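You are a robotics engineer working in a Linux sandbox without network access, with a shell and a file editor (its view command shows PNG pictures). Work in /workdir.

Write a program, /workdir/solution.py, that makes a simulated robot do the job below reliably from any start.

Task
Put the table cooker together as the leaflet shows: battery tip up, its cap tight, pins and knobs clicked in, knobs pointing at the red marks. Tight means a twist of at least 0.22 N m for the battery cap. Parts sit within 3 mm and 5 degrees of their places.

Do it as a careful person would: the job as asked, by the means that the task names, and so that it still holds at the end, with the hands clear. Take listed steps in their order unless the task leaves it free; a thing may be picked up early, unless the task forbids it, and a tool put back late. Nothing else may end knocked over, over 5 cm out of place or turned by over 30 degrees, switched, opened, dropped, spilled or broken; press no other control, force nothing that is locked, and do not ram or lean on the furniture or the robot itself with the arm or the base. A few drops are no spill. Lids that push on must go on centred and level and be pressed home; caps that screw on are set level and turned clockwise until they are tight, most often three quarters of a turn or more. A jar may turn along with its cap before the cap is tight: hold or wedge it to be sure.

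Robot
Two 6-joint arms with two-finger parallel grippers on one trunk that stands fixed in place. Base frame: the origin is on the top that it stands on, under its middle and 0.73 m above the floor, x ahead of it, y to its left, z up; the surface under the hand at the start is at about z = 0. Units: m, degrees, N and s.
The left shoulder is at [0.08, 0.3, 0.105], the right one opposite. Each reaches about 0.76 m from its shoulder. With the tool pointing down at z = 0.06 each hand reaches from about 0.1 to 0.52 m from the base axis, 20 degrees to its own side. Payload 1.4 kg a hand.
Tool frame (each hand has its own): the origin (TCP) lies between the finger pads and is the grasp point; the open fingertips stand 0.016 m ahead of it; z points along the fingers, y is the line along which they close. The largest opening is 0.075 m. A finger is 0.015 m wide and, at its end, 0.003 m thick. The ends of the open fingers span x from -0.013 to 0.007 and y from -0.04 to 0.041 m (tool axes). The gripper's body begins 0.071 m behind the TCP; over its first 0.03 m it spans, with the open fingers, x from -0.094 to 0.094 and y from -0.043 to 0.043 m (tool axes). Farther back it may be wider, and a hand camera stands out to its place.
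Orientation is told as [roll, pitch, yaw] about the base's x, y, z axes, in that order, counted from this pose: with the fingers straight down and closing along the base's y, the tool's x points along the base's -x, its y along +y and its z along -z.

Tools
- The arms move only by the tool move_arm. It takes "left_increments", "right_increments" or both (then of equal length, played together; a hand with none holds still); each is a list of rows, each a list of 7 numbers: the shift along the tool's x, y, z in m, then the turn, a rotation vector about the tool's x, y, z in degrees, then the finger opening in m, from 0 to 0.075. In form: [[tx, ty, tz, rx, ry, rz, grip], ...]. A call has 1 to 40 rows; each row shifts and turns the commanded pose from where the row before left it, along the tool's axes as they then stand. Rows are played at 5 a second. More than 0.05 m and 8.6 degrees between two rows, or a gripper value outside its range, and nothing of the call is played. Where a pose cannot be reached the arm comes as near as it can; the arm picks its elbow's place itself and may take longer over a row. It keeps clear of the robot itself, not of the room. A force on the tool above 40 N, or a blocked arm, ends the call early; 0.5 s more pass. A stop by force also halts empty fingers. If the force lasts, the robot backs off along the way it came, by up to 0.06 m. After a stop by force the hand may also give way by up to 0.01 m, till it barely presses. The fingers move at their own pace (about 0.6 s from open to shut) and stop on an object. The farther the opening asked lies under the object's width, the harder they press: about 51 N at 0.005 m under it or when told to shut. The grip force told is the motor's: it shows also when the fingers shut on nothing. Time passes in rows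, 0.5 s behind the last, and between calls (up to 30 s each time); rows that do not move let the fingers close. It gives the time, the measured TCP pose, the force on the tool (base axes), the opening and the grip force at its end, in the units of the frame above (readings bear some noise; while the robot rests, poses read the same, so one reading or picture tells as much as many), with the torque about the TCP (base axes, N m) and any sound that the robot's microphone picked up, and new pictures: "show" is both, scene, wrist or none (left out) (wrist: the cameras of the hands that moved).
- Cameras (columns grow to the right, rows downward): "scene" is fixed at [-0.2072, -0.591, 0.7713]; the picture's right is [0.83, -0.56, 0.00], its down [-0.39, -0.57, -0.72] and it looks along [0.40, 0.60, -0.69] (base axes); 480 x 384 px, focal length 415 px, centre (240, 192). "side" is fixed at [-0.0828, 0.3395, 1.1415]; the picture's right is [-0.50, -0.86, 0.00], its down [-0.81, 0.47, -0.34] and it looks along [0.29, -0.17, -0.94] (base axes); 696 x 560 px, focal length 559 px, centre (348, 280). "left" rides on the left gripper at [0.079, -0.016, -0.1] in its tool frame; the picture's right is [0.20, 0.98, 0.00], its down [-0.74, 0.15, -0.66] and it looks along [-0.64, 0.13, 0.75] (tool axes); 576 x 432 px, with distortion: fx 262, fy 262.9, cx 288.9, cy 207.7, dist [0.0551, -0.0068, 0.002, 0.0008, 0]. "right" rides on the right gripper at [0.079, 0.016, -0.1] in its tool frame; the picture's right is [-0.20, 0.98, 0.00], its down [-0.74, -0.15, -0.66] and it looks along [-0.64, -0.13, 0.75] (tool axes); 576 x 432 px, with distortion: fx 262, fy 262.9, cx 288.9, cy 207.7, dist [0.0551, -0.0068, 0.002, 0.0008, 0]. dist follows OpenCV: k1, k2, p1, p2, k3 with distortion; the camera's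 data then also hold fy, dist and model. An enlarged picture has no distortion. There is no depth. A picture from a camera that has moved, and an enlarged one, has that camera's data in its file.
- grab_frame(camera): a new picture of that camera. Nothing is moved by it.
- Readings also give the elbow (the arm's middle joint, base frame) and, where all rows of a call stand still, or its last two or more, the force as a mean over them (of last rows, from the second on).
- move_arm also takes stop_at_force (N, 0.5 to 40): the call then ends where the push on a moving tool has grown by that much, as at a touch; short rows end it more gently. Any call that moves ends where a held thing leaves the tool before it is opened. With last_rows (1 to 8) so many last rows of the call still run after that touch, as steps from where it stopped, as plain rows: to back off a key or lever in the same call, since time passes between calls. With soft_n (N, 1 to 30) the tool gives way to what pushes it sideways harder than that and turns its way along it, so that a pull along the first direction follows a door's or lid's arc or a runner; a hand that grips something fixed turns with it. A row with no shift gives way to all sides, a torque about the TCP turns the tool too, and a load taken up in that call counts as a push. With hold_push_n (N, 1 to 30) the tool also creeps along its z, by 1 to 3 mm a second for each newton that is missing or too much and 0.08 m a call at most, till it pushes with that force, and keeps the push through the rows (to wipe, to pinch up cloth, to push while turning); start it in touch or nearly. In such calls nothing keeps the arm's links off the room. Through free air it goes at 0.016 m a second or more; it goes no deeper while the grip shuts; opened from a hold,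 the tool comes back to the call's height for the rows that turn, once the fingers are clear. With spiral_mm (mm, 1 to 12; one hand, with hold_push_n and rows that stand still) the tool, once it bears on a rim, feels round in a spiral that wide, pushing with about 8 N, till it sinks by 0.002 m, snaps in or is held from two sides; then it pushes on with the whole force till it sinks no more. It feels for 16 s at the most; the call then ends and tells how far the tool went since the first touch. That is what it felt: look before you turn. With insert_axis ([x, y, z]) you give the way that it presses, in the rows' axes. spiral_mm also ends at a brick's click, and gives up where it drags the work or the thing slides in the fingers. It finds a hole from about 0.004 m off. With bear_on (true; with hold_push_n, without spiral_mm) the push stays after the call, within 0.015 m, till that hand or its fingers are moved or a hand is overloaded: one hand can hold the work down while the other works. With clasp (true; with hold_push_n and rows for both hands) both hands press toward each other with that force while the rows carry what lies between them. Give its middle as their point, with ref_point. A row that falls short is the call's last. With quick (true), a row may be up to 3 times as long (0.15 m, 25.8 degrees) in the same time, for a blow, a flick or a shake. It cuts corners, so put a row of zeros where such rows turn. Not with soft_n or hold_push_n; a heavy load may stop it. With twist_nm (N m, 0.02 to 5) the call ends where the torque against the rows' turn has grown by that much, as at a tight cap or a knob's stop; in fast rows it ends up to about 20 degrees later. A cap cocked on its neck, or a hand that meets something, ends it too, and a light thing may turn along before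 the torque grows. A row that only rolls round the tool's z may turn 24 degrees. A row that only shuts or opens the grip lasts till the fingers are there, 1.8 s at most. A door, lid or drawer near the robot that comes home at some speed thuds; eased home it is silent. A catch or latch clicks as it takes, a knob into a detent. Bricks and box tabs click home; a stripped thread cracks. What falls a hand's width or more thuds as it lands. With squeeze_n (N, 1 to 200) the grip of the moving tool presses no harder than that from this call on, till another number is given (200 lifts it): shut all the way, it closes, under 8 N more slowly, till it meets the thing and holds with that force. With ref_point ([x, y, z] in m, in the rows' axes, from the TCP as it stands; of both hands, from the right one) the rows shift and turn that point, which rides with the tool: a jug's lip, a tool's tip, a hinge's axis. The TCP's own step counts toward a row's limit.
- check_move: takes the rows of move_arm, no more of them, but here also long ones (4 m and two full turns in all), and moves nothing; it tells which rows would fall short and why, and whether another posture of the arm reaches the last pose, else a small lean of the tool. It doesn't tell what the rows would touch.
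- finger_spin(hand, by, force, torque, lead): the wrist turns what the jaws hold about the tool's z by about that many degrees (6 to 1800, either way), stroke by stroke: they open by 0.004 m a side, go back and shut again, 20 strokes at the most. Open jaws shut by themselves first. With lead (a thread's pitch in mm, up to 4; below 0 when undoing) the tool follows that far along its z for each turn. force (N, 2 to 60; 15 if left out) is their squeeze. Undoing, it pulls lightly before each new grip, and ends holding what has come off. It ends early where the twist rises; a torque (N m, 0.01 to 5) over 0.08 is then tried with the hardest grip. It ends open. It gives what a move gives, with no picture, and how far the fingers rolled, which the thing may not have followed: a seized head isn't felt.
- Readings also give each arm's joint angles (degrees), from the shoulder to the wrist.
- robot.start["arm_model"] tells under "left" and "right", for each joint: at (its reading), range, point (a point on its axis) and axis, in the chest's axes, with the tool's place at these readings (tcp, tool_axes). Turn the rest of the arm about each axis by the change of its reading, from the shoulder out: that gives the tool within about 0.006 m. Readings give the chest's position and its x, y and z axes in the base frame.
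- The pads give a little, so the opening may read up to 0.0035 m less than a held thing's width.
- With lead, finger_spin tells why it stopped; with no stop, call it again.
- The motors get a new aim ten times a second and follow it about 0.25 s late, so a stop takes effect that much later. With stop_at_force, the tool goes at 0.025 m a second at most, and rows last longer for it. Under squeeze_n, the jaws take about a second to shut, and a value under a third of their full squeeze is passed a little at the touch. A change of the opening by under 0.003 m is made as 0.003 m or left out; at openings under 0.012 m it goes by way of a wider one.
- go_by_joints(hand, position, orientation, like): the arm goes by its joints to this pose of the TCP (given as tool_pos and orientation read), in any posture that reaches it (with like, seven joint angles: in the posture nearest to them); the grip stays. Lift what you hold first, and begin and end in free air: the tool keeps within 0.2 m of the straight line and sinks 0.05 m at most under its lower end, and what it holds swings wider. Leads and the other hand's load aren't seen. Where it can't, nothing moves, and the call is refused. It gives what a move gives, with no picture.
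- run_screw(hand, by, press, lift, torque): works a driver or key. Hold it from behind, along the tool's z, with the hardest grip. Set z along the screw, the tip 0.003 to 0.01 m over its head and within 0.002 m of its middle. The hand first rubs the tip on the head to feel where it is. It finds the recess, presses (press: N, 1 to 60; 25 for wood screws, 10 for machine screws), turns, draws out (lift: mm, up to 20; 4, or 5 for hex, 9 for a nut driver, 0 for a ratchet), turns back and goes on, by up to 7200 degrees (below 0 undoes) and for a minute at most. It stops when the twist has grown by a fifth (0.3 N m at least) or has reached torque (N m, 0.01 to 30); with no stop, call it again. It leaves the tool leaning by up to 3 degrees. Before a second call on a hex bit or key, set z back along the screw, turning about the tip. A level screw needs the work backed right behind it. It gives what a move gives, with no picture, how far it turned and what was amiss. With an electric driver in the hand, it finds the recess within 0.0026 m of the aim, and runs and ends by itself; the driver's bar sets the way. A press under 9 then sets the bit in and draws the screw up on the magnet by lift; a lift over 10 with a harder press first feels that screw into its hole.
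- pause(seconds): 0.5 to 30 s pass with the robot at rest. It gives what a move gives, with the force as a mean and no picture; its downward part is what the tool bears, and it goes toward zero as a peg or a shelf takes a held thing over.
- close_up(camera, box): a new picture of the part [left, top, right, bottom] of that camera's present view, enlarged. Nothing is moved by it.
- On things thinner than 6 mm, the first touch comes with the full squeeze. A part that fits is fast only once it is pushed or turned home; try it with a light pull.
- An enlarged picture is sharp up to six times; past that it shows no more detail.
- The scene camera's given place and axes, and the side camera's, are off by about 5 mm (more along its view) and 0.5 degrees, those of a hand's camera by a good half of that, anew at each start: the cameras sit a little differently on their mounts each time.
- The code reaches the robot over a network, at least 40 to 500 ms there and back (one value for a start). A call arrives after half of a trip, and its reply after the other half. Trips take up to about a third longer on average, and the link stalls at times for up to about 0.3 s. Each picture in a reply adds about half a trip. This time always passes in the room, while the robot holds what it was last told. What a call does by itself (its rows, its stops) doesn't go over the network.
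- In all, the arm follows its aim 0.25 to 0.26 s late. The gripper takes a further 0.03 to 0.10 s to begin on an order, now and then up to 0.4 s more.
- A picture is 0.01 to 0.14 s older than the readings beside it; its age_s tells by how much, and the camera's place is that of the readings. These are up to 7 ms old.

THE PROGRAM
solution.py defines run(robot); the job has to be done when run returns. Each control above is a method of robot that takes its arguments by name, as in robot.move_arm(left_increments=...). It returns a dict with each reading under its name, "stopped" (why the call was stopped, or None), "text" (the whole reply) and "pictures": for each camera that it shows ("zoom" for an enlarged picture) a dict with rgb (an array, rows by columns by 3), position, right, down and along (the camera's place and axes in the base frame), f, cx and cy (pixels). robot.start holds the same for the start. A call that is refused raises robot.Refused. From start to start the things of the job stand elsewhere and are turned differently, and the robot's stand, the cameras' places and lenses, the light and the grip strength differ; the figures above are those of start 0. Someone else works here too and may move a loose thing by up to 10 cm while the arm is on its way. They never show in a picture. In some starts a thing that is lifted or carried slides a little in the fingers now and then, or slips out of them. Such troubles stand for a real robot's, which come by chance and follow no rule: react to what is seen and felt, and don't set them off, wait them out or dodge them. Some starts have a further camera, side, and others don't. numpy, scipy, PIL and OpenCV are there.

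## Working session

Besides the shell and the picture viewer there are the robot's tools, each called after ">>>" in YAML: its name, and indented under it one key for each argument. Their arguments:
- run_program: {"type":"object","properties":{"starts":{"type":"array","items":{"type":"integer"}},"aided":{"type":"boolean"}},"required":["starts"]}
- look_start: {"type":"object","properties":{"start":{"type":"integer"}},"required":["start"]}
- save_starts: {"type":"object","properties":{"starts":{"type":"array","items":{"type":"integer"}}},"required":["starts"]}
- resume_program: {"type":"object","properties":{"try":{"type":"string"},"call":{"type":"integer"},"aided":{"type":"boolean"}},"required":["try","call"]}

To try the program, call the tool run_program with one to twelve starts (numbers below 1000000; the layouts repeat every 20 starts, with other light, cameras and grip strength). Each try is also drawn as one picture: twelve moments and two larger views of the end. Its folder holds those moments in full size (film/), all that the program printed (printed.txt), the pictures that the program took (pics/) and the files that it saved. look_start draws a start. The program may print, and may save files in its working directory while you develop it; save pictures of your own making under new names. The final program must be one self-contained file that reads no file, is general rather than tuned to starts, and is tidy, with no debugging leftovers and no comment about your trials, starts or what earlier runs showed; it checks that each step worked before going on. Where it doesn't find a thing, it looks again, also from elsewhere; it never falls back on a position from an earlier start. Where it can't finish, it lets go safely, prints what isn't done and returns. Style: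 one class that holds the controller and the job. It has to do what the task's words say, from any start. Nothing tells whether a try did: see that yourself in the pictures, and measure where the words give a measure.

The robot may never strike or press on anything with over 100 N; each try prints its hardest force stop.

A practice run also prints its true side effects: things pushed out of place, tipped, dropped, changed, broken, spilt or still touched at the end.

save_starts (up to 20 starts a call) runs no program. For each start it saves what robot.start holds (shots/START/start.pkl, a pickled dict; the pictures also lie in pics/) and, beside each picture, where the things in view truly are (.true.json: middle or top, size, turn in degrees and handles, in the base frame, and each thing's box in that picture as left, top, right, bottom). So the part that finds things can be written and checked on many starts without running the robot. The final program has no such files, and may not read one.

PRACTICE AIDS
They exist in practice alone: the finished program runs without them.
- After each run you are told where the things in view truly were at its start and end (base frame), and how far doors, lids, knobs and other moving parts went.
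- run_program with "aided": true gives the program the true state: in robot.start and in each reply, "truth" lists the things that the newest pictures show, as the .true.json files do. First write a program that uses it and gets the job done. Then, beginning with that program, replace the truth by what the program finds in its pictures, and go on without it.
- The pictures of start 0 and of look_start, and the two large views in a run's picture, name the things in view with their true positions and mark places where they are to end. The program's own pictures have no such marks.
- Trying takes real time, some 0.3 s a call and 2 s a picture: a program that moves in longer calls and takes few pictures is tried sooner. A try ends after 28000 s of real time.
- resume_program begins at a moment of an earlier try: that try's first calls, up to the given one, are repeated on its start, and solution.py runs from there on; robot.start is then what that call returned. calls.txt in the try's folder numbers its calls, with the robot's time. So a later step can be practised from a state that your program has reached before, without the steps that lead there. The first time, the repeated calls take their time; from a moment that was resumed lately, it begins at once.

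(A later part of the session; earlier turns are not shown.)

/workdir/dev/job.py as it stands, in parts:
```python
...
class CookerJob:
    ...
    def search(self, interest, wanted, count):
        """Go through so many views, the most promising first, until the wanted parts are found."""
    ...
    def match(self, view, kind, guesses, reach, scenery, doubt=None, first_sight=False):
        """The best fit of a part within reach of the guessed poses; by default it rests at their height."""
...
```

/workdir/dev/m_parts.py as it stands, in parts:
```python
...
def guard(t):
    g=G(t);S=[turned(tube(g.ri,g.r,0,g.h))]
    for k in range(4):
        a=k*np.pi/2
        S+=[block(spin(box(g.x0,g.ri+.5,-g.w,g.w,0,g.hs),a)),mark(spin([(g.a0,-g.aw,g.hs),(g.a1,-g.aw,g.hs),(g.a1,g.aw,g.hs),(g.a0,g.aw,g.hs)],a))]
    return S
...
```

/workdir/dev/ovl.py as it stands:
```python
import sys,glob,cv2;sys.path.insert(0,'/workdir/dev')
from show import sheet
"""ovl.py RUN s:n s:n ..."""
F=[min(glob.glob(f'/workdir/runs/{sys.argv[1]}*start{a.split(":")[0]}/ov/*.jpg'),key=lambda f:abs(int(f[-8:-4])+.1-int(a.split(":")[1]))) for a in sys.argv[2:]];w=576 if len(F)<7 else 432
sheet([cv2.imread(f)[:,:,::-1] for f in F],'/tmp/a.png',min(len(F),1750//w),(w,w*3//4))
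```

View /tmp/a.png

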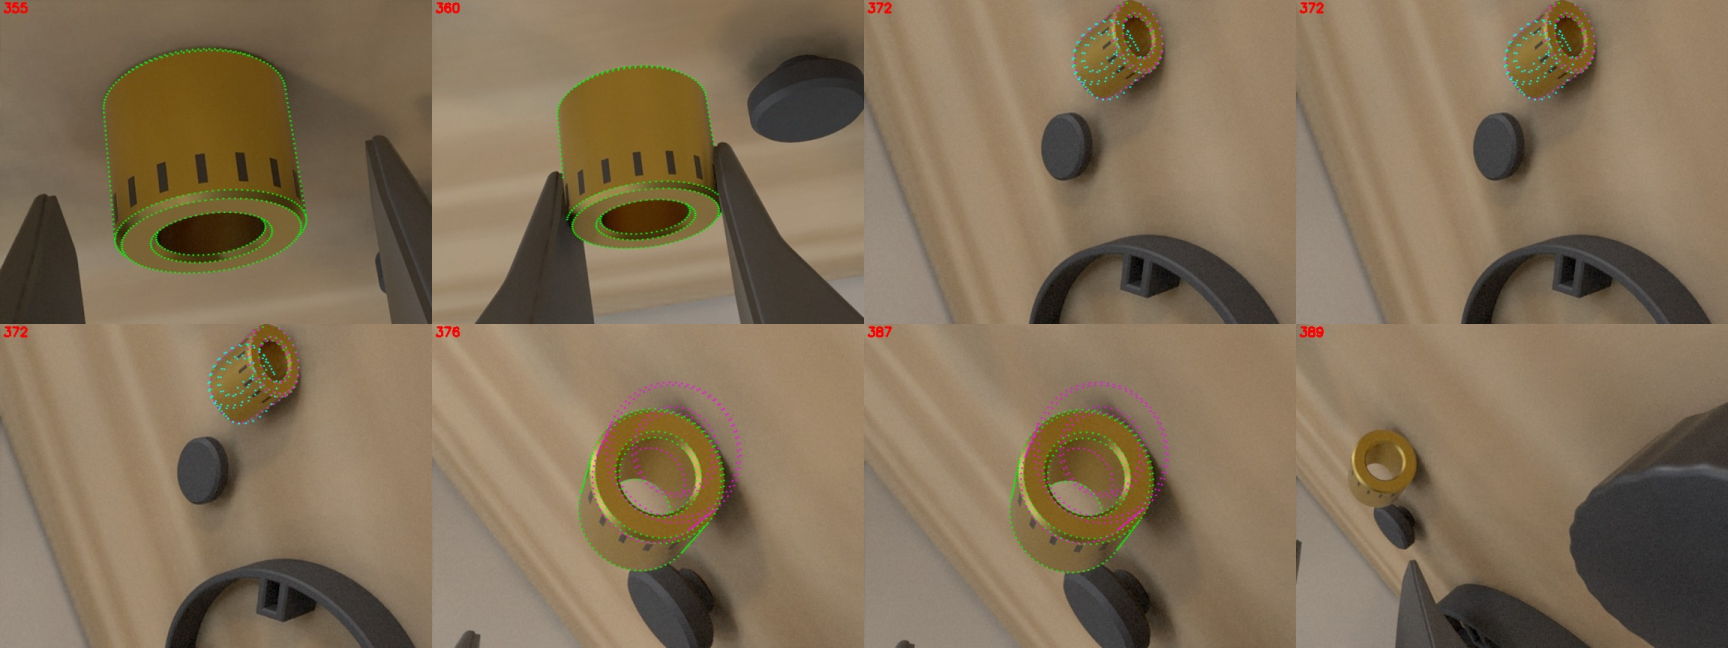

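```bash
cd /workdir/dev; python lg.py 025_start157 600 860 | fold -w 4000; python lg.py 025_start157 605 625 -v | cut -c1-170; python lg.py 025_start157 680 735 -v | cut -c1-150
```

```text
612 ok | 612 *pot rest left F c11.0 t-40 | 621 ! approach: ('the fingers do not get round the pot rest') | 625 *pot rest left F c15.0 t-40 | 634 ! approach: ('the fingers do not get round the pot rest') | 638 *pot rest left f c16.7 t20 | 709 chk v709 0.53 [-0.6 1.4 -1.2 -3.8 1. 5.4] | 714 chk v714 0.68 [-2.3 2. 0.5 0.8 -1.8 4.1] | 714 *pot rest left F c14.4 t-50 | 724 < pick False | 724 *pot rest left F c19.0 t-40 | 733 ! approach: ('the fingers do not get round the pot rest') | 737 *pot rest left F c19.6 t-50 | 749 < pick False | 749 > search_round pot rest [0.24 0.39 0.06]  | 753 > search arr(200, 304) (pot rest[237.9 395.2 64.0 yaw 143.4 tilt 0.0]) 2  | 753 > search arr(200, 304) (pot rest[237.9 395.2 64.0 yaw 143.4 tilt 0.0]) 4  | 753 > search arr(200, 304) (pot rest[237.9 395.2 64.0 yaw 143.4 tilt 0.0]) 8  | 753 > search arr(200, 304) (pot rest[237.9 395.2 64.0 yaw 143.4 tilt 0.0]) 25  | 753 *pot rest left F c21.7 t-50 | 758 < pick False | 758 *pot rest left F c23.0 t-40 | 763 < pick False | 763 *pot rest left F c3.1 t-10 | 856 ! insert: Quit('real time limit') | 
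605 lower -0.5 -> -0.7 [-1.3 -0. -0.7 0. 0.1 0. ] F [0.5, -0.6, -1.7]
606 lower -4.2 -> -1.7 [-1.1 -0.4 -1.7 0. 0.3 0.2] F [1.4, -0.2, 0.7]
607 lower -7.7 -> -1.7 [-1.6 -0.5 -1.7 -0.5 0.7 0.1] F [-0.5, -0.5, 2.0]
607 < insert None
609 grip 13.0 13.4 0.1
611 < sight_seat [333.7 321.2 64.0 yaw 143.2 tilt 0.9]
612 SEATED pot rest v612 score 0.76 [0. -0.2 -1. -0.3 -0.1 -0.1]
612 < check_seat True
612 * pot rest left final=True c11.0 t-40 [333.9 324.0 64.0 yaw 143.3 tilt 0.0] -> [250.3 311.2 64.0 yaw 53.4 tilt 0.0]
612 > approach 
616 < sight_seat [333.2 323.2 64.4 yaw 143.0 tilt 0.2]
617 match pot rest v617 merit 0.66 score 0.67
617 < sight_part [333.1 323.2 63.9 yaw 143.1 tilt 0.4]
619 settle x2 [-3.8 1. 2.6 0. -0.8 0.1]
621 settle x2 [-22.1 0.9 12.8 -0.1 -6.2 0.2]
621 ! approach: RuntimeError('the fingers do not get round the pot rest')
621 ! pick: RuntimeError('the fingers do not get round the pot rest')
621 ! advance: RuntimeError('the fingers do not get round the pot rest')
621 > recover 
625 * pot rest left final=True c15.0 t-40 [333.9 324.0 64.0 yaw 143.3 tilt 0.0] -> [250.3 311.2 64.0 yaw 53.4 tilt 0.0]
625 > approach 

680 lower 16.2 -> 17.2 [-2. -1.1 17.2 -0.1 0.2 0.1] F [-0.2, 0.8, -0.8]
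681 lower 11.7 -> 14.3 [-1.5 -0.7 14.3 -0.1 0.3 0.1] F [0.2, 0.6, 2.1]
682 lower 16.2 -> 16.5 [-1.5 0.8 16.5 0.2 0.3 -0.2] F [1.1, 0.6, -1.0]
683 lower 11.7 -> 14.3 [-1.4 0.4 14.3 -0.3 0.4 0.1] F [-1.3, -0.3, 1.0]
684 lower 16.2 -> 17.9 [-1.8 -1.5 17.9 -0.1 0.3 0.3] F [2.0, 1.8, 2.0]
685 lower 11.7 -> 14.2 [-0.7 -0.5 14.2 -0.4 0.4 0.1] F [-0.3, 0.2, 1.4]
686 lower 16.2 -> 17.1 [-1. -1. 17.1 -0.1 0.2 0.1] F [0.9, 3.0, 0.2]
687 lower 11.7 -> 14.5 [-1.5 0. 14.5 -0.3 0.2 0. ] F [-0.4, 0.3, 0.8]
688 lower 16.2 -> 16.3 [-0.8 -0.8 16.2 -0.1 0.2 0.2] F [0.4, 0.3, -0.6]
689 lower 11.7 -> 14.4 [-1.7 -0.2 14.4 -0.2 0.2 0.3] F [1.2, 1.1, 2.0]
690 lower 16.2 -> 17.0 [-1.8 -0.6 17. -0.2 0.3 0.3] F [-0.9, 0.3, -2.3]
691 lower 11.7 -> 14.3 [-1. -0.4 14.3 -0.5 0.2 0.4] F [0.0, -1.8, 0.7]
692 lower 16.2 -> 16.7 [-0.6 -0.2 16.7 -0.1 0.3 0.3] F [-1.6, -0.1, -1.1]
693 lower 11.7 -> 14.3 [-1.5 0.3 14.3 -0.2 0.2 0.1] F [-0.5, 0.4, 1.1]
693 > touch_up left 0.001654 
694 lower 22.0 -> 23.3 [-2.4 -2.4 23.3 -0.5 0.4 0.1] F [-0.6, -0.4, -1.5]
696 settle x1 [-0. -0.1 0.5 -0.1 -0.3 0. ]
697 match pot rest v697 merit 0.54 score 0.71
697 match pot rest v697 merit 0.52 score 0.71
697 load change [-0.6 -0.1 -0.4 -0.1 0.4 0. ] vs plan (tool) [2. -0.1 -0.5] opening 5.4
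698 < sight_seat [237.9 388.0 63.3 yaw 149.2 tilt 0.4]
699 settle x1 [0.2 0.5 -0.1 0.1 -0.1 0. ]
700 lower 13.5 -> 13.0 [0.2 -0. 13. 0.2 0. 0.3] F [-0.2, -1.0, -0.2]
701 lower 9.5 -> 9.2 [-0.8 -0.3 9.2 0.1 0. 0.2] F [0.3, 0.4, -1.3]
702 lower 3.0 -> 4.4 [-0.3 -0.8 4.4 0.2 -0.1 0.4] F [1.4, 1.2, 0.4]
703 lower -0.5 -> -0.2 [-0.5 0.2 -0.2 0.1 0. 0.1] F [0.7, 1.3, -0.9]
704 lower -4.0 -> -0.3 [-0.5 -0.4 -0.3 -0. 0.1 0.4] F [-0.2, -0.5, 0.4]
704 < insert None
706 grip 13.0 13.4 0.0
708 < sight_seat [240.1 392.7 63.3 yaw 144.4 tilt 0.3]
709 SEATED pot rest v709 score 0.53 [-0.6 1.4 -1.2 -3.8 1. 5.4]
709 > look_at arr(86, 3) (pot rest[237.9 395.2 64.0 yaw 143.4 tilt 0.0]) 
712 < look_at left
713 < sight_seat [233.4 392.0 62.7 yaw 146.8 tilt 0.3]
714 SEATED pot rest v714 score 0.68 [-2.3 2. 0.5 0.8 -1.8 4.1]
714 < check_seat False
714 * pot rest left final=True c14.4 t-50 [238.5 392.2 64.5 yaw 147.5 tilt 1.9] -> [250.3 311.2 64.0 yaw 53.4 tilt 0.0]
714 > approach 
718 < sight_seat [237.8 393.2 62.1 yaw 149.8 tilt 2.8]
719 match pot rest v719 merit 0.57 score 0.57
719 < sight_part [237.7 393.5 62.2 yaw 149.8 tilt 4.0]
720 settle x1 [-3.1 1.1 1.4 0. -0.4 0. ]
721 settle x1 [-0.5 -0.4 0.5 0.2 -0.3 -0.2]
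722 < sight_seat [239.9 394.1 63.6 yaw 146.0 tilt 2.4]
723 match pot rest v723 merit 0.57 score 0.58
723 < sight_part [239.6 396.1 62.5 yaw 141.8 tilt 1.1]
724 < approach None
724 < pick False
724 * pot rest left final=True c19.0 t-40 [333.9 324.0 64.0 yaw 143.3 tilt 0.0] -> [250.3 311.2 64.0 yaw 53.4 tilt 0.0]
724 > approach 
728 < sight_seat [334.5 324.7 63.8 yaw 142.4 tilt 0.1]
729 match pot rest v729 merit 0.69 score 0.69
729 < sight_part [334.4 324.9 63.5 yaw 142.5 tilt 0.4]
731 settle x2 [-4.1 -1.1 2.8 0.1 -1. 0.4]
733 settle x2 [-19.7 0.5 14.4 -0.1 -5.4 0.3]
733 ! approach: RuntimeError('the fingers do not get round the pot rest')
733 ! pick: RuntimeError('the fingers do not get round the pot rest')
733 ! advance: RuntimeError('the fingers do not get round the pot rest')
733 > recover 
```

```bash
cd /workdir/dev; python lg.py 025_start157 560 604 -v | cut -c1-150 | grep -v lower | head -50; python lg.py 025_start157 638 660 -v | cut -c1-150; python lg.py 025_start157 760 800 -v | cut -c1-150| head -40; python ovl.py 025 157:577 157:599 157:616 157:617 157:651 157:698 157:708 157:713 157:718 157:722 157:776 157:779
```

```text
560 < sight_seat [289.7 358.7 56.4 yaw -38.0 tilt 0.3]
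562 settle x2 [2.5 1.9 3.1 0.4 -1. 0.1]
564 settle x2 [1.3 -0.2 1.1 0. -0.4 -0.1]
565 match wind guard v565 merit 0.59 score 0.70
565 match wind guard v565 merit 0.53 score 0.70
565 load change [-0.1 0.1 -0.2 0.1 0.3 0.2] vs plan (tool) [-1.3 0.3 0.2] opening 4.3
566 < sight_seat [289.1 358.5 57.2 yaw -36.8 tilt 0.6]
569 settle x3 [1. -0.7 0.9 -0.1 -0.5 -0.2]
571 < insert None
573 grip 12.1 12.5 0.4
575 < sight_seat [288.8 359.1 56.9 yaw -37.7 tilt 0.3]
576 SEATED wind guard v576 score 0.74 [-1.9 -0.7 0.4 0.6 -0.2 1.2]
576 < check_seat True
576 > fit_part pot rest[352.3 560.1 4.0 yaw -99.9 tilt 0.0] 
576 * pot rest left final=False c13.8 t10 [352.3 560.1 4.0 yaw -99.9 tilt 0.0] -> [334.2 323.6 64.0 yaw 143.4 tilt 0.0]
576 > approach 
580 < sight_seat [352.4 561.8 4.1 yaw -99.7 tilt 0.5]
581 match pot rest v581 merit 0.68 score 0.68
581 < sight_part [352.2 561.8 3.9 yaw -99.4 tilt 0.5]
583 settle x2 [2.6 2. 2.7 -1. 0.5 0.6]
584 settle x1 [1. 1.1 1. -0.2 -0. 0.1]
585 < sight_seat [353.9 560.4 4.1 yaw -100.0 tilt 0.4]
586 match pot rest v586 merit 0.66 score 0.67
586 < sight_part [353.8 560.6 3.6 yaw -99.8 tilt 0.4]
587 settle x1 [0.2 -0.3 0.4 -0.1 0. 0.2]
587 < approach [353.8 560.6 3.6 yaw -99.8 tilt 0.4]
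588 grip 0.0 5.4 55.9
590 match pot rest v590 merit 0.61 score 0.62
590 match pot rest v590 merit 0.57 score 0.62
590 load change [0.2 -0.4 -1. -0.3 -0.3 0. ] vs plan (tool) [0.7 0.5 1.4] opening 5.4
590 < pick True
594 match pot rest v594 merit 0.54 score 0.68
594 match pot rest v594 merit 0.50 score 0.68
594 load change [-0.1 0.2 -0.2 0.3 -0.1 0.1] vs plan (tool) [0.6 0.3 1.6] opening 5.4
595 < sight_seat [333.7 320.2 63.9 yaw 142.9 tilt 1.0]
596 settle x1 [-0.3 0.9 0.5 0. 0. 0.1]
598 settle x2 [1. 0.6 -0.2 0.2 -0.2 0.1]
599 match pot rest v599 merit 0.54 score 0.71
599 match pot rest v599 merit 0.52 score 0.72
599 load change [0.1 0.1 0.1 0.2 0.1 0.2] vs plan (tool) [0.7 0.2 1.5] opening 5.4
600 < sight_seat [333.8 321.6 64.0 yaw 143.2 tilt 0.7]
601 settle x1 [0.6 -0. 0.3 -0.1 -0. 0.2]

638 * pot rest left final=False c16.7 t20 [427.2 546.9 4.0 yaw -99.9 tilt 0.0] -> [237.9 395.2 64.0 yaw 143.4 tilt 0.0]
638 > approach 
642 < sight_seat [427.4 550.6 4.4 yaw -99.2 tilt 1.3]
643 match pot rest v643 merit 0.63 score 0.64
643 < sight_part [427.6 550.2 4.1 yaw -99.8 tilt 0.8]
645 settle x2 [-1. -0.5 -6.2 0.1 -0.7 -0.3]
646 settle x1 [0.2 -2.3 -1.4 0.3 -0.3 -0. ]
647 < sight_seat [428.3 549.6 4.6 yaw -99.5 tilt 1.4]
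648 match pot rest v648 merit 0.67 score 0.68
648 < sight_part [428.2 549.1 3.8 yaw -99.3 tilt 0.4]
650 settle x2 [0.6 -0.6 0.3 -0.2 -0. 0. ]
650 < approach [428.2 549.1 3.8 yaw -99.3 tilt 0.4]
651 grip 0.0 5.4 55.6
653 match pot rest v653 merit 0.67 score 0.69
653 match pot rest v653 merit 0.62 score 0.69
653 load change [0.5 -0.2 -0.9 -0. -0.4 -0.4] vs plan (tool) [1.4 0.4 1. ] opening 5.4
653 < pick True
657 match pot rest v657 merit 0.58 score 0.70
657 match pot rest v657 merit 0.55 score 0.70
657 load change [0. 0.2 0.1 0.3 0.1 0.1] vs plan (tool) [1.4 0.1 0.9] opening 5.4
658 < sight_seat [239.4 392.0 63.2 yaw 145.3 tilt 0.4]
659 settle x1 [-1.1 -0.3 -0.4 0. 0.3 -0.2]
660 settle x1 [-0.3 -0.6 -0.2 0. 0.1 0.2]

762 < sight_seat [333.4 321.2 63.5 yaw 139.7 tilt 0.4]
763 match pot rest v763 merit 0.61 score 0.62
763 < sight_part [334.1 322.2 63.3 yaw 135.4 tilt 6.8]
763 < pick False
763 * pot rest left final=True c3.1 t-10 [334.1 322.2 63.3 yaw 135.4 tilt 6.8] -> [250.3 311.2 64.0 yaw 53.4 tilt 0.0]
763 > approach 
767 < sight_seat [332.2 319.8 62.4 yaw 132.3 tilt 6.5]
768 match pot rest v768 merit 0.63 score 0.64
768 < sight_part [331.5 318.5 62.2 yaw 135.3 tilt 2.1]
769 settle x1 [2. 0.2 -2.1 -0.4 0.2 -0.2]
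770 settle x1 [0.5 0.9 -1.3 -0.3 -0.3 -0.1]
771 < sight_seat [332.7 319.0 62.9 yaw 132.1 tilt 6.7]
772 match pot rest v772 merit 0.59 score 0.59
772 < sight_part [332.2 318.5 62.8 yaw 135.1 tilt 2.6]
775 settle x3 [-0.1 0.2 0.1 0.1 0.1 0. ]
775 < approach [332.2 318.5 62.8 yaw 135.1 tilt 2.6]
776 grip 0.0 5.4 55.9
778 match pot rest v778 merit 0.56 score 0.72
778 match pot rest v778 merit 0.43 score 0.65
778 load change [0.6 0.1 0.3 0.3 -0.4 0.2] vs plan (tool) [0.8 -0.1 -0.1] opening 5.4
778 < pick True
782 match pot rest v782 merit 0.55 score 0.71
782 match pot rest v782 merit 0.51 score 0.69
782 load change [-0. -0.2 -0.2 -0.2 -0. 0.2] vs plan (tool) [0.7 0.1 0.1] opening 5.4
783 < sight_seat [248.0 314.2 64.2 yaw 49.2 tilt 1.0]
784 settle x1 [2.1 -1.3 1.2 -0.1 -0.3 0.1]
785 settle x1 [0.5 -0.7 0.8 -0.1 -0.2 -0.2]
786 match pot rest v786 merit 0.55 score 0.71
786 match pot rest v786 merit 0.49 score 0.66
786 load change [0.1 0. 0.3 -0.1 -0. -0.1] vs plan (tool) [0.8 0. -0.2] opening 5.4
787 < sight_seat [247.5 307.9 63.8 yaw 51.9 tilt 0.9]
788 settle x1 [0.3 0.5 0.3 0.1 -0. 0. ]
789 lower 13.5 -> 15.0 [1.5 1.1 15. 0. -0.3 0.2] F [-0.5, -2.2, -0.7]
790 lower 10.0 -> 14.9 [2. 0.2 14.9 -0.3 -0.7 -0.1] F [-0.9, 1.7, 3.4]
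790 > coax left [247.5 307.9 63.8 yaw 51.9 tilt 0.9] 0.01485 
791 lower 14.9 -> 14.5 [1. 0.2 14.5 0.3 -0.4 -0.2] F [0.3, 1.6, 2.3]
792 lower 16.9 -> 17.2 [-0.3 -0.2 17.2 -0.1 -0. -0.1] F [0.6, -0.4, -0.9]
793 lower 12.4 -> 14.9 [1. 0.1 14.9 -0.5 -0.6 0. ] F [-0.6, -0.9, 0.4]
794 lower 16.9 -> 17.1 [0. -1.3 17.1 -0.2 -0.1 -0.1] F [0.8, 0.5, -1.0]
795 lower 12.4 -> 14.9 [2. -1.3 15. -0.5 -0.4 0. ] F [-0.2, 1.0, 0.9]
```

View /tmp/a.png

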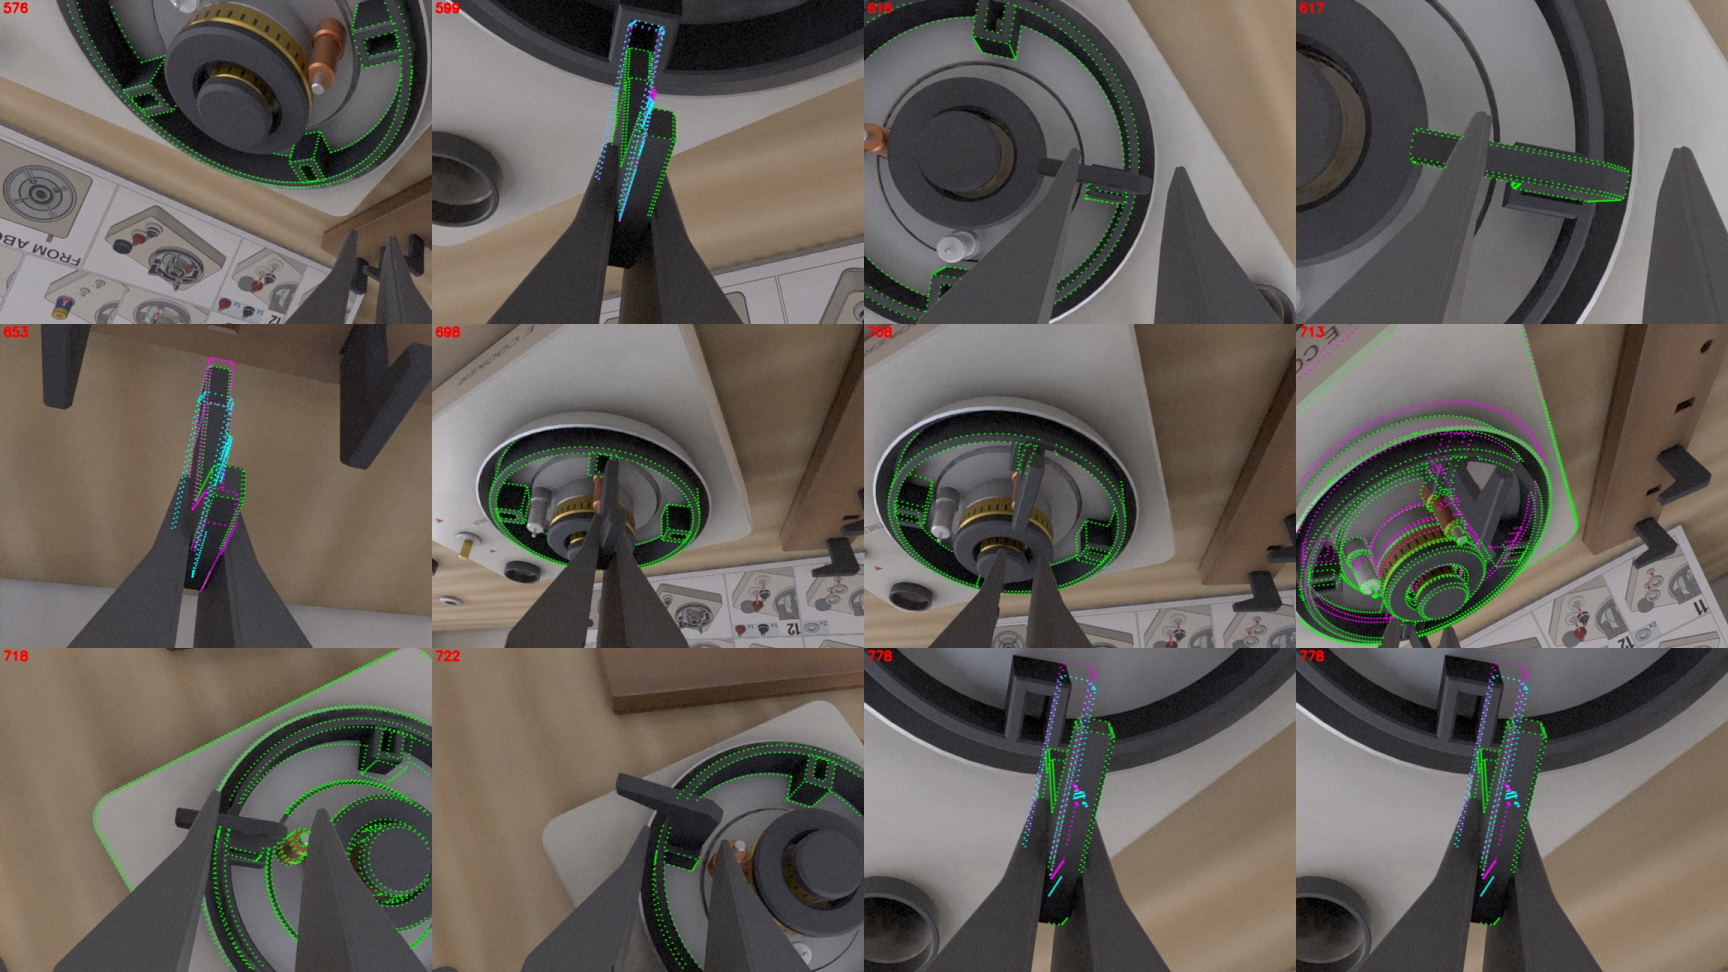

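```bash
cd /workdir/dev; python lg.py 025_start143 443 456 -v | cut -c1-150; python lg.py 025_start149 545 557 -v | cut -c1-150;  python lg.py 025_start154 448 461 -v | cut -c1-150; python lg.py 025_start155 594 606 -v | cut -c1-150; python lg.py 025_start150 465 486 -v | cut -c1-150; python lg.py 025_start146 440 460 -v | cut -c1-150
```

```text
443 grip 36.0 36.4 0.0
445 < sight_seat [282.0 169.0 92.8 yaw -56.3 tilt 0.5]
446 SEATED crown cover v446 score 0.80 [-0.8 0.7 0.4 0.3 -0.4 -0. ]
446 < check_seat True
446 > fit_part wind guard[493.7 -117.4 0.0 yaw 41.2 tilt 0.0] 
446 * wind guard left final=True c4.9 t-30 [493.7 -117.4 0.0 yaw -48.8 tilt 0.0] -> [284.1 170.1 57.3 yaw -41.2 tilt 0.0]
446 > approach 
452 match wind guard v452 merit 0.65 score 0.73
452 < sight_part [491.5 -121.1 2.1 yaw 40.7 tilt 0.6]
453 settle x1 [0. -0.9 2.3 0.3 -0.2 -0.1]
455 settle x2 [-2.9 -0.9 4.9 0.5 -0.5 0.2]
455 ! approach: RuntimeError('the fingers do not get round the wind guard')
455 ! pick: RuntimeError('the fingers do not get round the wind guard')
455 ! advance: RuntimeError('the fingers do not get round the wind guard')
455 > recover 

547 < look_at right
548 < sight_seat [304.7 177.5 93.6 yaw -61.2 tilt 0.5]
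549 SEATED crown cover v549 score 0.83 [-1. 0.1 0.8 -0.4 0.1 0. ]
549 < check_seat True
549 > fit_part wind guard[549.2 -139.0 0.0 yaw 29.2 tilt 0.0] 
549 * wind guard right final=True c4.3 t-30 [549.2 -139.0 0.0 yaw -150.8 tilt 0.0] -> [305.0 178.1 57.3 yaw 133.4 tilt 0.0]
549 > approach 
553 match wind guard v553 merit 0.71 score 0.79
553 < sight_part [549.3 -139.6 -1.8 yaw 29.1 tilt 0.3]
554 settle x1 [0.8 -0.7 -0.1 0. -0.1 -0.1]
556 settle x2 [-3.9 -1.2 4.2 0.6 -0.7 0.5]
556 ! approach: RuntimeError('the fingers do not get round the wind guard')
556 ! pick: RuntimeError('the fingers do not get round the wind guard')
556 ! advance: RuntimeError('the fingers do not get round the wind guard')
556 > recover 

449 grip 36.0 36.4 0.1
451 < sight_seat [266.8 160.8 91.9 yaw 73.7 tilt 0.5]
452 SEATED crown cover v452 score 0.85 [0.9 -0.4 0.1 0.3 0.4 0. ]
452 < check_seat True
452 > fit_part wind guard[465.9 -133.9 0.0 yaw 55.8 tilt 0.0] 
452 * wind guard right final=True c4.7 t20 [465.9 -133.9 0.0 yaw -34.2 tilt 0.0] -> [267.5 160.1 57.3 yaw 39.2 tilt 0.0]
452 > approach 
456 match wind guard v456 merit 0.60 score 0.77
456 < sight_part [466.4 -130.3 -0.6 yaw 51.9 tilt 0.8]
458 settle x2 [-0.1 -0.9 0.1 0.2 0.2 -0.1]
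460 settle x2 [1.7 -0.7 10.9 0.1 0.3 0.1]
460 ! approach: RuntimeError('the fingers do not get round the wind guard')
460 ! pick: RuntimeError('the fingers do not get round the wind guard')
460 ! advance: RuntimeError('the fingers do not get round the wind guard')
460 > recover 

594 grip 36.0 36.3 0.0
596 < sight_seat [334.4 179.1 93.4 yaw 88.4 tilt 0.7]
597 SEATED crown cover v597 score 0.84 [-0.5 -0.5 -0.7 0.7 -0. -0. ]
597 < check_seat True
597 > fit_part wind guard[529.8 -127.7 0.0 yaw 43.7 tilt 0.0] 
597 * wind guard left final=True c6.0 t-38 [529.8 -127.7 0.0 yaw -46.3 tilt 0.0] -> [337.7 179.7 57.3 yaw -136.5 tilt 0.0]
597 > approach 
602 match wind guard v602 merit 0.68 score 0.80
602 < sight_part [525.9 -129.5 1.3 yaw 43.3 tilt 0.7]
603 settle x1 [1.8 -0.5 -0.7 0.2 0.5 -0.2]
605 settle x2 [-5. -0.4 4.9 0.2 -0.8 0.3]
605 ! approach: RuntimeError('the fingers do not get round the wind guard')
605 ! pick: RuntimeError('the fingers do not get round the wind guard')
605 ! advance: RuntimeError('the fingers do not get round the wind guard')
605 > recover 

465 < sight_seat [334.1 169.7 90.6 yaw -24.7 tilt 0.4]
466 SEATED crown cover v466 score 0.83 [0.4 -0.3 0.2 -0. 0.4 0. ]
466 < check_seat True
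466 > fit_part wind guard[473.8 -126.5 0.0 yaw 30.3 tilt 0.0] 
466 * wind guard right final=True c5.3 t-30 [473.8 -126.5 0.0 yaw 30.3 tilt 0.0] -> [334.9 169.7 57.3 yaw 50.6 tilt 0.0]
466 > approach 
472 match wind guard v472 merit 0.73 score 0.79
472 < sight_part [471.8 -126.1 -1.6 yaw 30.7 tilt 0.1]
473 settle x1 [-0. -0.3 -0.2 -0. 0.1 0.1]
474 settle x1 [-3.1 -0.2 3.7 0.1 -0.2 0.1]
475 match wind guard v475 merit 0.71 score 0.74
475 < sight_part [472.0 -126.8 -0.7 yaw 30.6 tilt 0.5]
478 settle x3 [-4.5 -0.7 4.4 0.3 -1. 0.1]
478 < approach [472.0 -126.8 -0.7 yaw 30.6 tilt 0.5]
479 grip 0.0 4.9 60.4
481 match wind guard v481 merit 0.68 score 0.72
481 match wind guard v481 merit 0.68 score 0.72
481 load change [-2.5 -2.6 -2.8 -0.9 1.9 -3. ] vs plan (tool) [-9.4 -1.3 5.3] opening 4.9
481 < pick True
481 * held final=True c1.8 [334.9 169.7 57.3 yaw 50.6 tilt 0.0]
484 ! put: RuntimeError('the wind guard has caught on something')
484 ! advance: RuntimeError('the wind guard has caught on something')
484 > recover 
486 * held final=False c1.8 [360.0 -140.0 0.0 yaw 30.0 tilt 0.0]

440 settle x1 [0.8 -0.7 0.9 -0.1 -0.1 -0. ]
441 match crown v441 merit 0.81 score 0.92
441 load change [0. 0. -0. 0. -0. -0.] vs plan (tool) [-1.4 -0.1 0.3] opening 24.6
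442 < sight_seat [320.7 357.2 75.8 yaw 15.9 tilt 0.4]
445 settle x3 [0.6 1.2 -0.8 0.1 -0.1 0.3]
446 lower 7.5 -> 7.9 [-0.4 1. 7.9 -0. 0.2 0.1] F [0.6, -0.8, -0.7]
447 lower 4.5 -> 3.7 [0.1 0.4 3.7 -0. 0.4 0.1] F [-0.3, -0.6, -1.6]
449 grip 33.0 32.8 0.0
451 < sight_seat [319.8 356.6 75.9 yaw 15.8 tilt 0.3]
452 SEATED crown v452 score 0.90 [0.2 0.3 0.4 -0.1 0.3 0. ]
452 < check_seat True
452 > fit_part ring cover[559.5 689.1 0.0 yaw -0.0 tilt 0.0] 
452 * ring cover 0.0025 left final=True c15.5 t50 [559.5 689.1 0.0 yaw 30.0 tilt 0.0] -> [318.7 357.5 84.0 yaw -14.4 tilt 0.0]
452 > approach 
456 match ring cover v456 merit 0.77 score 0.81
456 < sight_part [561.8 688.6 4.3 yaw -0.0 tilt 0.9]
457 settle x1 [1.1 1.3 0.6 -0.1 -0.2 0.1]
458 STOPPED  40 N 
458 ! approach: RuntimeError('the left arm was held up:  40 N 
458 ! pick: RuntimeError('the left arm was held up:  40 N 
458 ! advance: RuntimeError('the left arm was held up:  40 N 
458 > recover 
```

```bash
cd /workdir/dev; cat > t5.py <<'EOF'
# guard approaches: planned tilt, error at 2nd settle and final settle
import glob,re
for d in sorted(glob.glob('/workdir/runs/02[345]_start*')):
    L=open(d+'/log.txt').read().split('\n')
    for i,l in enumerate(L):
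        m=re.search(r'PLAN wind guard.*(left|right) final=(\w+) c(\S+) t(\S+)',l)
        if m:
            S=[]
            for k in L[i+1:i+40]:
                if re.search('[<!] approach',k): break
                if 'settle' in k: S.append(re.sub(r' +',' ',re.search(r'\[(.*?)\]',k)[1]).split()[:3])
                if 'sight_part [' in k: S.append('z'+k.split('[')[1].split()[2])
            print(d[-11:],m[1][0],m[4],' '.join(s if isinstance(s,str) else '('+','.join(s)+')' for s in S),'FAIL' if '! app' in k else '')
EOF
python t5.py; python ovl.py 025 143:452 150:472 150:475 150:481 154:456 146:456
```

```text
23_start103 r 20 z-0.5 (0.4,0.3,0.6) (0.6,-0.4,0.4) z-0.4 (0.5,-0.2,-0.2) 
23_start110 r 30 z-1.8 (5.6,-1.8,1.1) (0.,-0.3,1.) z-0.8 (-0.2,-0.2,0.2) 
23_start112 r 20 z-1.4 (1.7,-1.2,1.2) (1.3,0.5,0.7) z0.1 (0.2,-0.4,0.3) 
23_start114 r 20 z-2.3 (1.8,-1.4,2.4) (0.4,-0.5,0.4) z-0.7 (0.4,-0.1,-0.8) 
23_start114 r 20 z-1.1 (-0.1,0.2,-1.6) (-0.1,0.5,0.9) z-1.2 (0.5,-0.5,1.2) 
23_start117 l -20 z3.9 (1.8,0.6,-1.) (0.6,-0.1,0.1) z4.5 (0.,0.,0.2) 
23_start118 r 30 z-1.0 (-0.,0.2,0.3) (1.9,0.2,-0.2) z0.5 (-0.2,0.5,0.9) 
023_start80 l 10 z-1.7 (-0.3,2.5,2.5) (-1.1,-0.3,-0.7) z-0.4 (1.,-1.3,-2.2) 
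023_start81 l 10 z2.0 (0.6,1.,0.5) (0.1,-0.4,-0.6) z2.4 (0.2,0.1,0.9) 
24_start120 l 10 z1.3 (-1.1,-1.6,-0.4) (-1.3,-0.6,0.2) z1.7 (0.3,0.,0.2) 
24_start122 l -20 z1.0 (0.9,-0.8,2.) (-0.6,-0.2,1.8) z1.7 (0.2,-0.8,0.) 
24_start124 l 10 z-0.9 (0.2,-1.,1.7) (-0.2,-0.8,0.8) z-0.8 (0.2,-0.2,0.2) 
24_start125 l -30 z1.6 (0.1,-0.,0.8) (-3.8,-0.2,4.6) FAIL
24_start125 l 30 z2.4 (-2.5,-0.3,-3.) (1.8,0.6,1.7) z2.7 (0.2,0.3,1.6) 
24_start127 r -10 z-1.6 (0.,0.2,0.9) (-0.,-0.6,0.5) z-1.1 (-0.,0.3,-0.8) 
24_start127 l 10 z-0.7 (0.8,-0.7,-0.2) (1.2,-0.8,-0.2) z-0.4 (0.8,-0.2,0.4) 
24_start127 l 30 z32.9 (-0.7,0.9,0.2) (0.6,-0.1,-0.3) z33.3 (0.7,-0.3,-0.) 
24_start128 r 30 z0.7 (2.,0.6,0.4) (1.3,0.3,1.3) z2.7 (-0.3,-0.,0.2) 
24_start133 l 10 z-0.3 (-0.8,-0.1,1.1) (1.1,-0.2,0.5) z0.5 (-1.8,1.9,-2.3) 
24_start136 l 0 z-1.5 (0.8,1.5,0.9) (0.2,0.5,-0.8) z-1.4 (0.1,0.1,0.8) 
24_start136 l 10 z2.4 (-0.5,0.1,0.1) (-0.5,0.1,0.1) z2.6 (0.7,0.1,0.3) 
25_start143 l -30 z2.1 (0.,-0.9,2.3) (-2.9,-0.9,4.9) FAIL
25_start143 r 30 z0.1 (-0.6,-1.8,-0.2) (0.6,-0.3,0.5) z0.7 (-0.4,0.,0.7) 
25_start146 l 30 z-0.8 (-0.2,1.7,0.7) (2.8,2.6,1.2) z-0.6 (0.4,0.5,0.) 
25_start149 r -30 z-1.8 (0.8,-0.7,-0.1) (-3.9,-1.2,4.2) FAIL
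25_start149 r 30 z-1.8 (-1.,0.6,-1.7) (-1.3,0.3,-0.1) z-0.8 (0.2,0.6,-0.3) 
25_start150 r -30 z-1.6 (-0.,-0.3,-0.2) (-3.1,-0.2,3.7) z-0.7 (-4.5,-0.7,4.4) 
25_start150 l 20 z-0.6 (1.,0.4,1.) (-0.9,-0.1,-0.4) z-0.1 (-0.,-1.,-0.6) 
25_start151 r 30 z0.5 (-0.9,0.7,-1.4) (-0.8,1.2,0.6) z-0.3 (1.2,-0.7,1.) 
25_start152 l -30 z0.6 (-0.9,0.7,1.4) (-2.8,-0.6,3.) z0.3 (-2.9,-1.3,4.9) 
25_start154 r 20 z-0.6 (-0.1,-0.9,0.1) (1.7,-0.7,10.9) FAIL
25_start154 r 20 z-1.4 (1.7,-0.6,1.2) (-0.5,0.,-0.1) z-0.5 (0.7,-0.,-0.1) 
25_start154 l 20 z-1.4 (1.7,-0.6,1.2) (-0.5,0.,-0.1) z-0.5 (0.7,-0.,-0.1) 
25_start155 l -38 z1.3 (1.8,-0.5,-0.7) (-5.,-0.4,4.9) FAIL
25_start155 r 0 z0.1 (0.4,0.3,1.2) (0.3,0.1,0.6) z0.3 (0.3,0.2,-0.5) 
25_start155 l 10 z-1.2 (-1.1,-0.1,-1.6) (-0.1,-0.1,-0.9) z-1.2 (-0.6,0.3,-0.6) 
25_start157 l 20 z3.4 (-0.7,-0.6,-1.2) (0.4,1.1,-1.3) z4.1 (-0.3,-0.3,0.1) 
25_start158 r 30 z-1.5 (1.2,-0.7,1.3) (1.9,-0.3,1.1) z-0.2 (0.2,0.2,0.) 
25_start159 r 30 z0.7 (2.2,1.3,2.) (-1.1,1.3,-2.) z1.3 (-0.2,0.5,0.1) 
```

View /tmp/a.png

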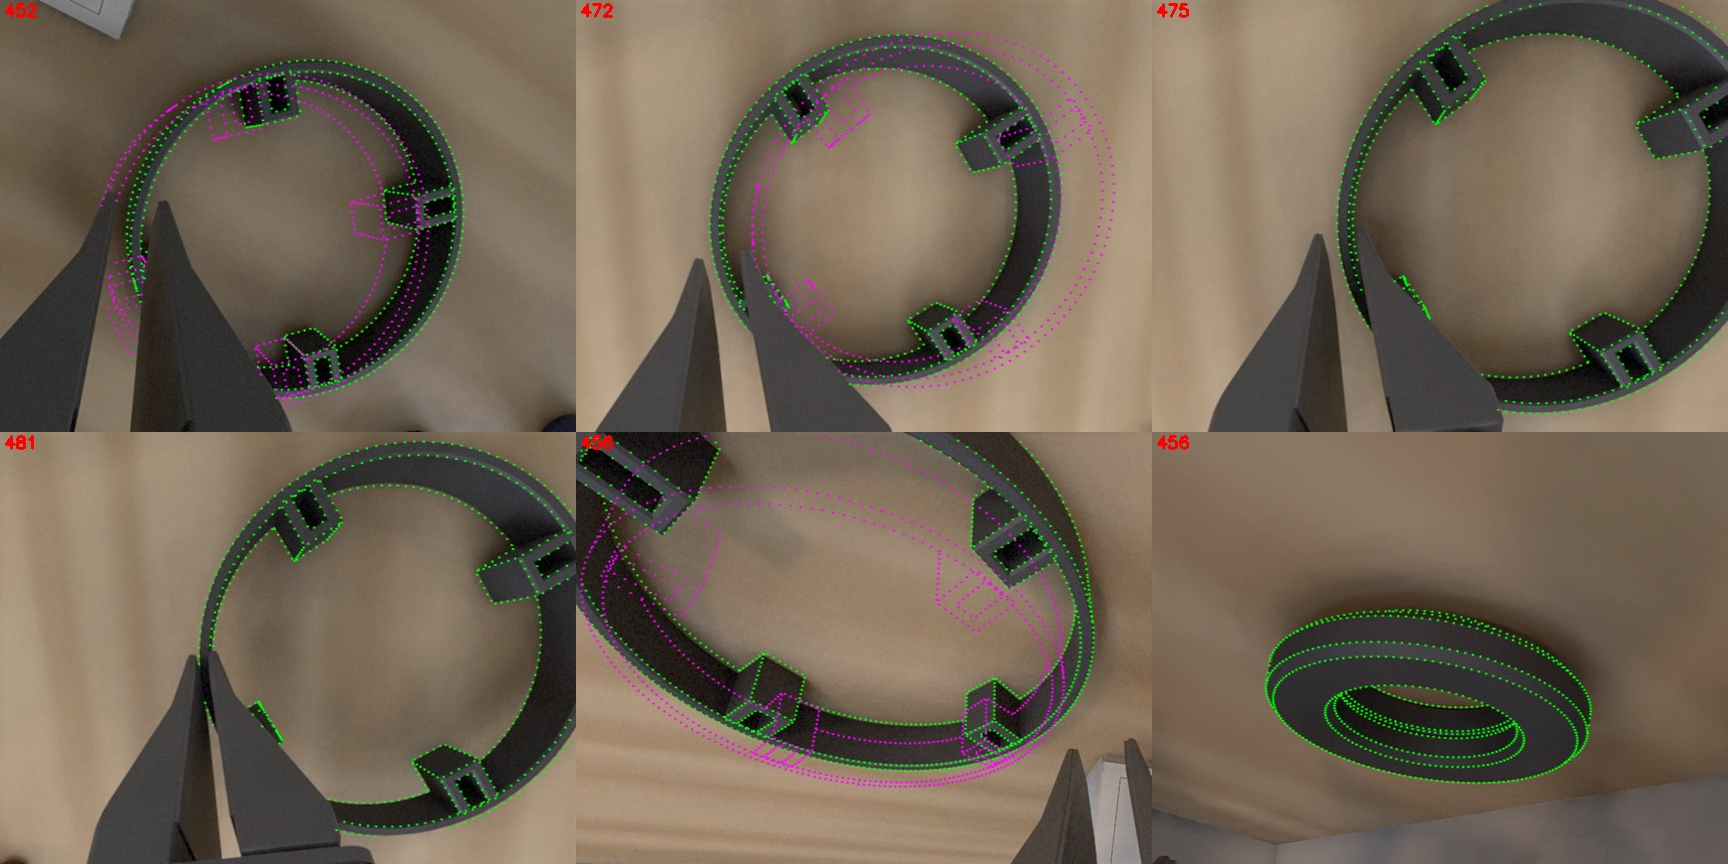

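```bash
cd /workdir/dev; python lg.py 025_start146 458 520 | cut -c1-900; python lg.py 025_start151 655 760 | cut -c1-1500; python lg.py 025_start155 395 470| cut -c1-900; python lg.py 025_start151 150 360 | cut -c1-1200;  python lg.py 025_start143 790 800 -v | cut -c1-200; python lg.py 025_start158 893 903 -v | cut -c1-200; python lg.py 025_start149 435 445 -v | cut -c1-200
```

```text
458 STOPPED  40 N  | 458 ! approach: ('the left arm was held up:  40 N  | 462 *ring cover 0.0025 left F c16.6 t50 | 497 ok | 497 *crown cover right f c3.9 t30 | 504 *hemmed 1 False | 
656 ok | 656 *pot rest left F c0.7 t-10 | 675 ! put: ('the pot rest is not in the hand as it should be') | 677 *held f c0.1 [415.1 339.4 4.0 yaw -90.2 tilt 0.0] | 708 ok | 710 *pot rest left F c0.7 t20 | 744 ok | 744 *pot rest left F c2.1 t5 | 
395 ok | 395 *flame ring left F c0.2 t0 | 410 STOPPED stopped in row 8 (left hand): the held thing left the tool | 410 ! put: ('the left arm was held up: stopped in row 8 (left hand): the held thing left the tool') | 415 > search_round flame ring [0.41 0.45 0.12]  | 419 > search arr(200, 304) (flame ring[390.9 444.5 0.0 yaw 2.1 tilt 0.0]) 2  | 419 > search arr(200, 304) (flame ring[390.9 444.5 0.0 yaw 2.1 tilt 0.0]) 4  | 419 > search arr(200, 304) (flame ring[390.9 444.5 0.0 yaw 2.1 tilt 0.0]) 8  | 419 > search arr(200, 304) (flame ring[390.9 444.5 0.0 yaw 2.1 tilt 0.0]) 25  | 419 *flame ring left F c0.3 t10 | 424 *hemmed 1 False | 449 ok | 449 *crown right f c0.2 t10 | 
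158 *drip pan right F c0.7 t27 | 173 *held F c0.4 [315.5 171.7 56.0 yaw 145.1 tilt 0.0] | 195 ok | 195 *copper pin left f c2.9 t120 | 222 *copper pin right F c5.4 t-45 | 253 EXTRA {'right OOR': 'row 1 (row 1: the arm would meet the other arm; short by 0.008 m and 1.0 degrees)'} | 302 {'snap'} | 308 chk v308 0.90 [0.1 -0.2 -0.9 -1.1 -2.7 -0. ] | 308 *white pin left f c2.0 t100 | 317 ! approach: ('the fingers do not get round the white pin') | 321 *white pin left f c2.2 t90 | 347 *white pin left F c3.9 t-45 | 
790 grip 0.0 44.8 59.8
791 STOPPED stopped in row 5 (left hand): the torque grew by the amount asked; the commanded pose is now the measured one
791 STROKE False turned 1.4 T [0.1, 0.04, -0.04] F [0.3, -0.1, 0.4] q [-40.94 28.29 77.23 70.06 -11.5 -70.65]
793 grip 64.0 63.7 0.0
793 < screw True
794 < tighten None
794 > fit_part collar[153.0 -67.3 0.0 yaw 0.0 tilt 0.0] 
794 * collar left final=True c1.6 t-10 [52.3 -149.8 0.0 yaw 20.0 tilt 0.0] -> [289.3 33.2 56.0 yaw -156.2 tilt 0.0]
794 > approach 
796 ! approach: RuntimeError('the left arm cannot get to the collar')
796 ! pick: RuntimeError('the left arm cannot get to the collar')
796 ! advance: RuntimeError('the left arm cannot get to the collar')
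796 > recover 
800 * collar right final=True c2.4 t-10 [52.3 -149.8 0.0 yaw 60.0 tilt 0.0] -> [289.3 33.2 56.0 yaw -56.2 tilt 0.0]
800 > approach 

894 grip 64.0 63.8 0.1
894 < screw True
895 < tighten None
895 > fit_part collar[162.8 -296.7 0.0 yaw -0.0 tilt 0.0] 
895 * collar right final=True c3.6 t-20 [162.8 -296.7 0.0 yaw 60.0 tilt 0.0] -> [320.1 33.7 56.0 yaw 163.6 tilt 0.0]
895 > approach 
899 ! approach: RuntimeError('the right arm cannot get to the collar')
899 ! pick: RuntimeError('the right arm cannot get to the collar')
899 ! advance: RuntimeError('the right arm cannot get to the collar')
899 > recover 
899 * collar right final=True c3.8 t-20 [162.8 -296.7 0.0 yaw -60.0 tilt 0.0] -> [320.1 33.7 56.0 yaw 163.6 tilt 0.0]
899 > approach 
903 match collar v903 merit 0.78 score 0.83
903 < sight_part [161.2 -296.1 -1.5 yaw 0.0 tilt 0.3]

435 lower -2.0 -> 0.6 [0.9 0.4 0.6 0.3 -0.2 -0.2] F [1.6, -0.5, 0.7]
436 lower -5.5 -> 0.5 [-0.5 0.6 0.5 0.7 -0.2 -0. ] F [1.8, -2.7, 2.6]
438 grip 64.6 64.4 0.0
440 < sight_seat [303.2 177.6 76.6 yaw -101.7 tilt 0.1]
441 SEATED flame ring v441 score 0.89 [-0.3 -1. 0.9 -0. -0. 0. ]
441 < check_seat True
441 > fit_part crown[79.8 -168.5 0.0 yaw -0.0 tilt 0.0] 
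441 * crown left final=True c2.2 t-20 [79.8 -168.5 0.0 yaw 10.0 tilt 0.0] -> [305.0 178.1 77.0 yaw -141.6 tilt 0.0]
441 > approach 
443 ! approach: RuntimeError('the left arm cannot get to the crown')
443 ! pick: RuntimeError('the left arm cannot get to the crown')
443 ! advance: RuntimeError('the left arm cannot get to the crown')
443 > recover 
```

```bash
cd /workdir/dev; cat > t6.py <<'EOF'
# all inserts: kind, attempts, probes used
import glob,re,sys
for d in sorted(glob.glob(f'/workdir/runs/{sys.argv[1]}_start*')):
    L=open(d+'/log.txt').read().split('\n');out=[];kind=None
    for l in L:
        m=re.match(r'\s*(\d+)\s+(.*)',l)
        if not m: continue
        n,t=int(m[1]),m[2]
        if t.startswith('> fit_part'): kind=t[11:].split('[')[0]
        if t.startswith('> insert'): n0=n;ev=[]
        if t.startswith('> feed'): ev.append('F')
        if t.startswith('> coax'): c0=n;h=float(t.split()[-1])*1e3
        if t.startswith('< coax'): ev.append(f'c{h:.0f}:{n-c0}'+('-' if 'None' in t else ''));c0=None
        if t.startswith('> press'): ev.append('P')
        if t.startswith('> touch_up'): ev.append('T')
        if t.startswith('> put'): n0=None
        if t.startswith('grip') and 'n0' in dir() and n0:
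            if n-n0>24: out.append(f'{kind}@{n0}+{n-n0} '+' '.join(ev))
            n0=None
    print(d[-3:],' | '.join(out))
EOF
python t6.py 025; for s in 143 146 149 150 151 152 154 155 158 159; do grep -h "SEATED wind guard" /workdir/runs/025_start$s/log.txt; done
```

```text
143 cap@690+31 F F T F
146 
148 
149 copper pin@269+56 F P
150 
151 copper pin@240+65 F c8:1 P F c8:34 P | flame ring@440+35 F c5:21
152 
154 
155 copper pin@211+50 F c8:37 P
157 pot rest@657+49 F T F
158 pot rest@621+32 F c13:17
159 copper pin@281+48 F c8:34 P | white pin@371+30 F c8:16 P
 491     SEATED wind guard v491 score 0.77 [-0.1  2.  -0.2 -0.5 -0.2  0.6]
 595     SEATED wind guard v595 score 0.77 [-2.2  0.   0.  -0.4  0.  -0.9]
 594     SEATED wind guard v594 score 0.84 [ 1.1 -0.3 -0.9 -0.  -0.3 -1.7]
 535     SEATED wind guard v535 score 0.70 [-1.1 -1.   0.5  0.5 -0.1  0.4]
 620     SEATED wind guard v620 score 0.85 [ 0.7  1.1 -0.3 -0.2 -0.4  0.1]
 577     SEATED wind guard v577 score 0.73 [-1.8  1.9  0.8 -0.2  0.2  3.9]
 507     SEATED wind guard v507 score 0.74 [-0.2  1.2  0.3 -0.1 -0.2  0.1]
 670     SEATED wind guard v670 score 0.73 [-0.1  1.1  0.3 -0.2 -0.1 -0.2]
 601     SEATED wind guard v601 score 0.86 [ 0.8 -1.2 -0.3  0.4 -0.2  0.4]
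 623     SEATED wind guard v623 score 0.79 [ 0.9  1.4  1.   0.1 -0.3  0.1]
```

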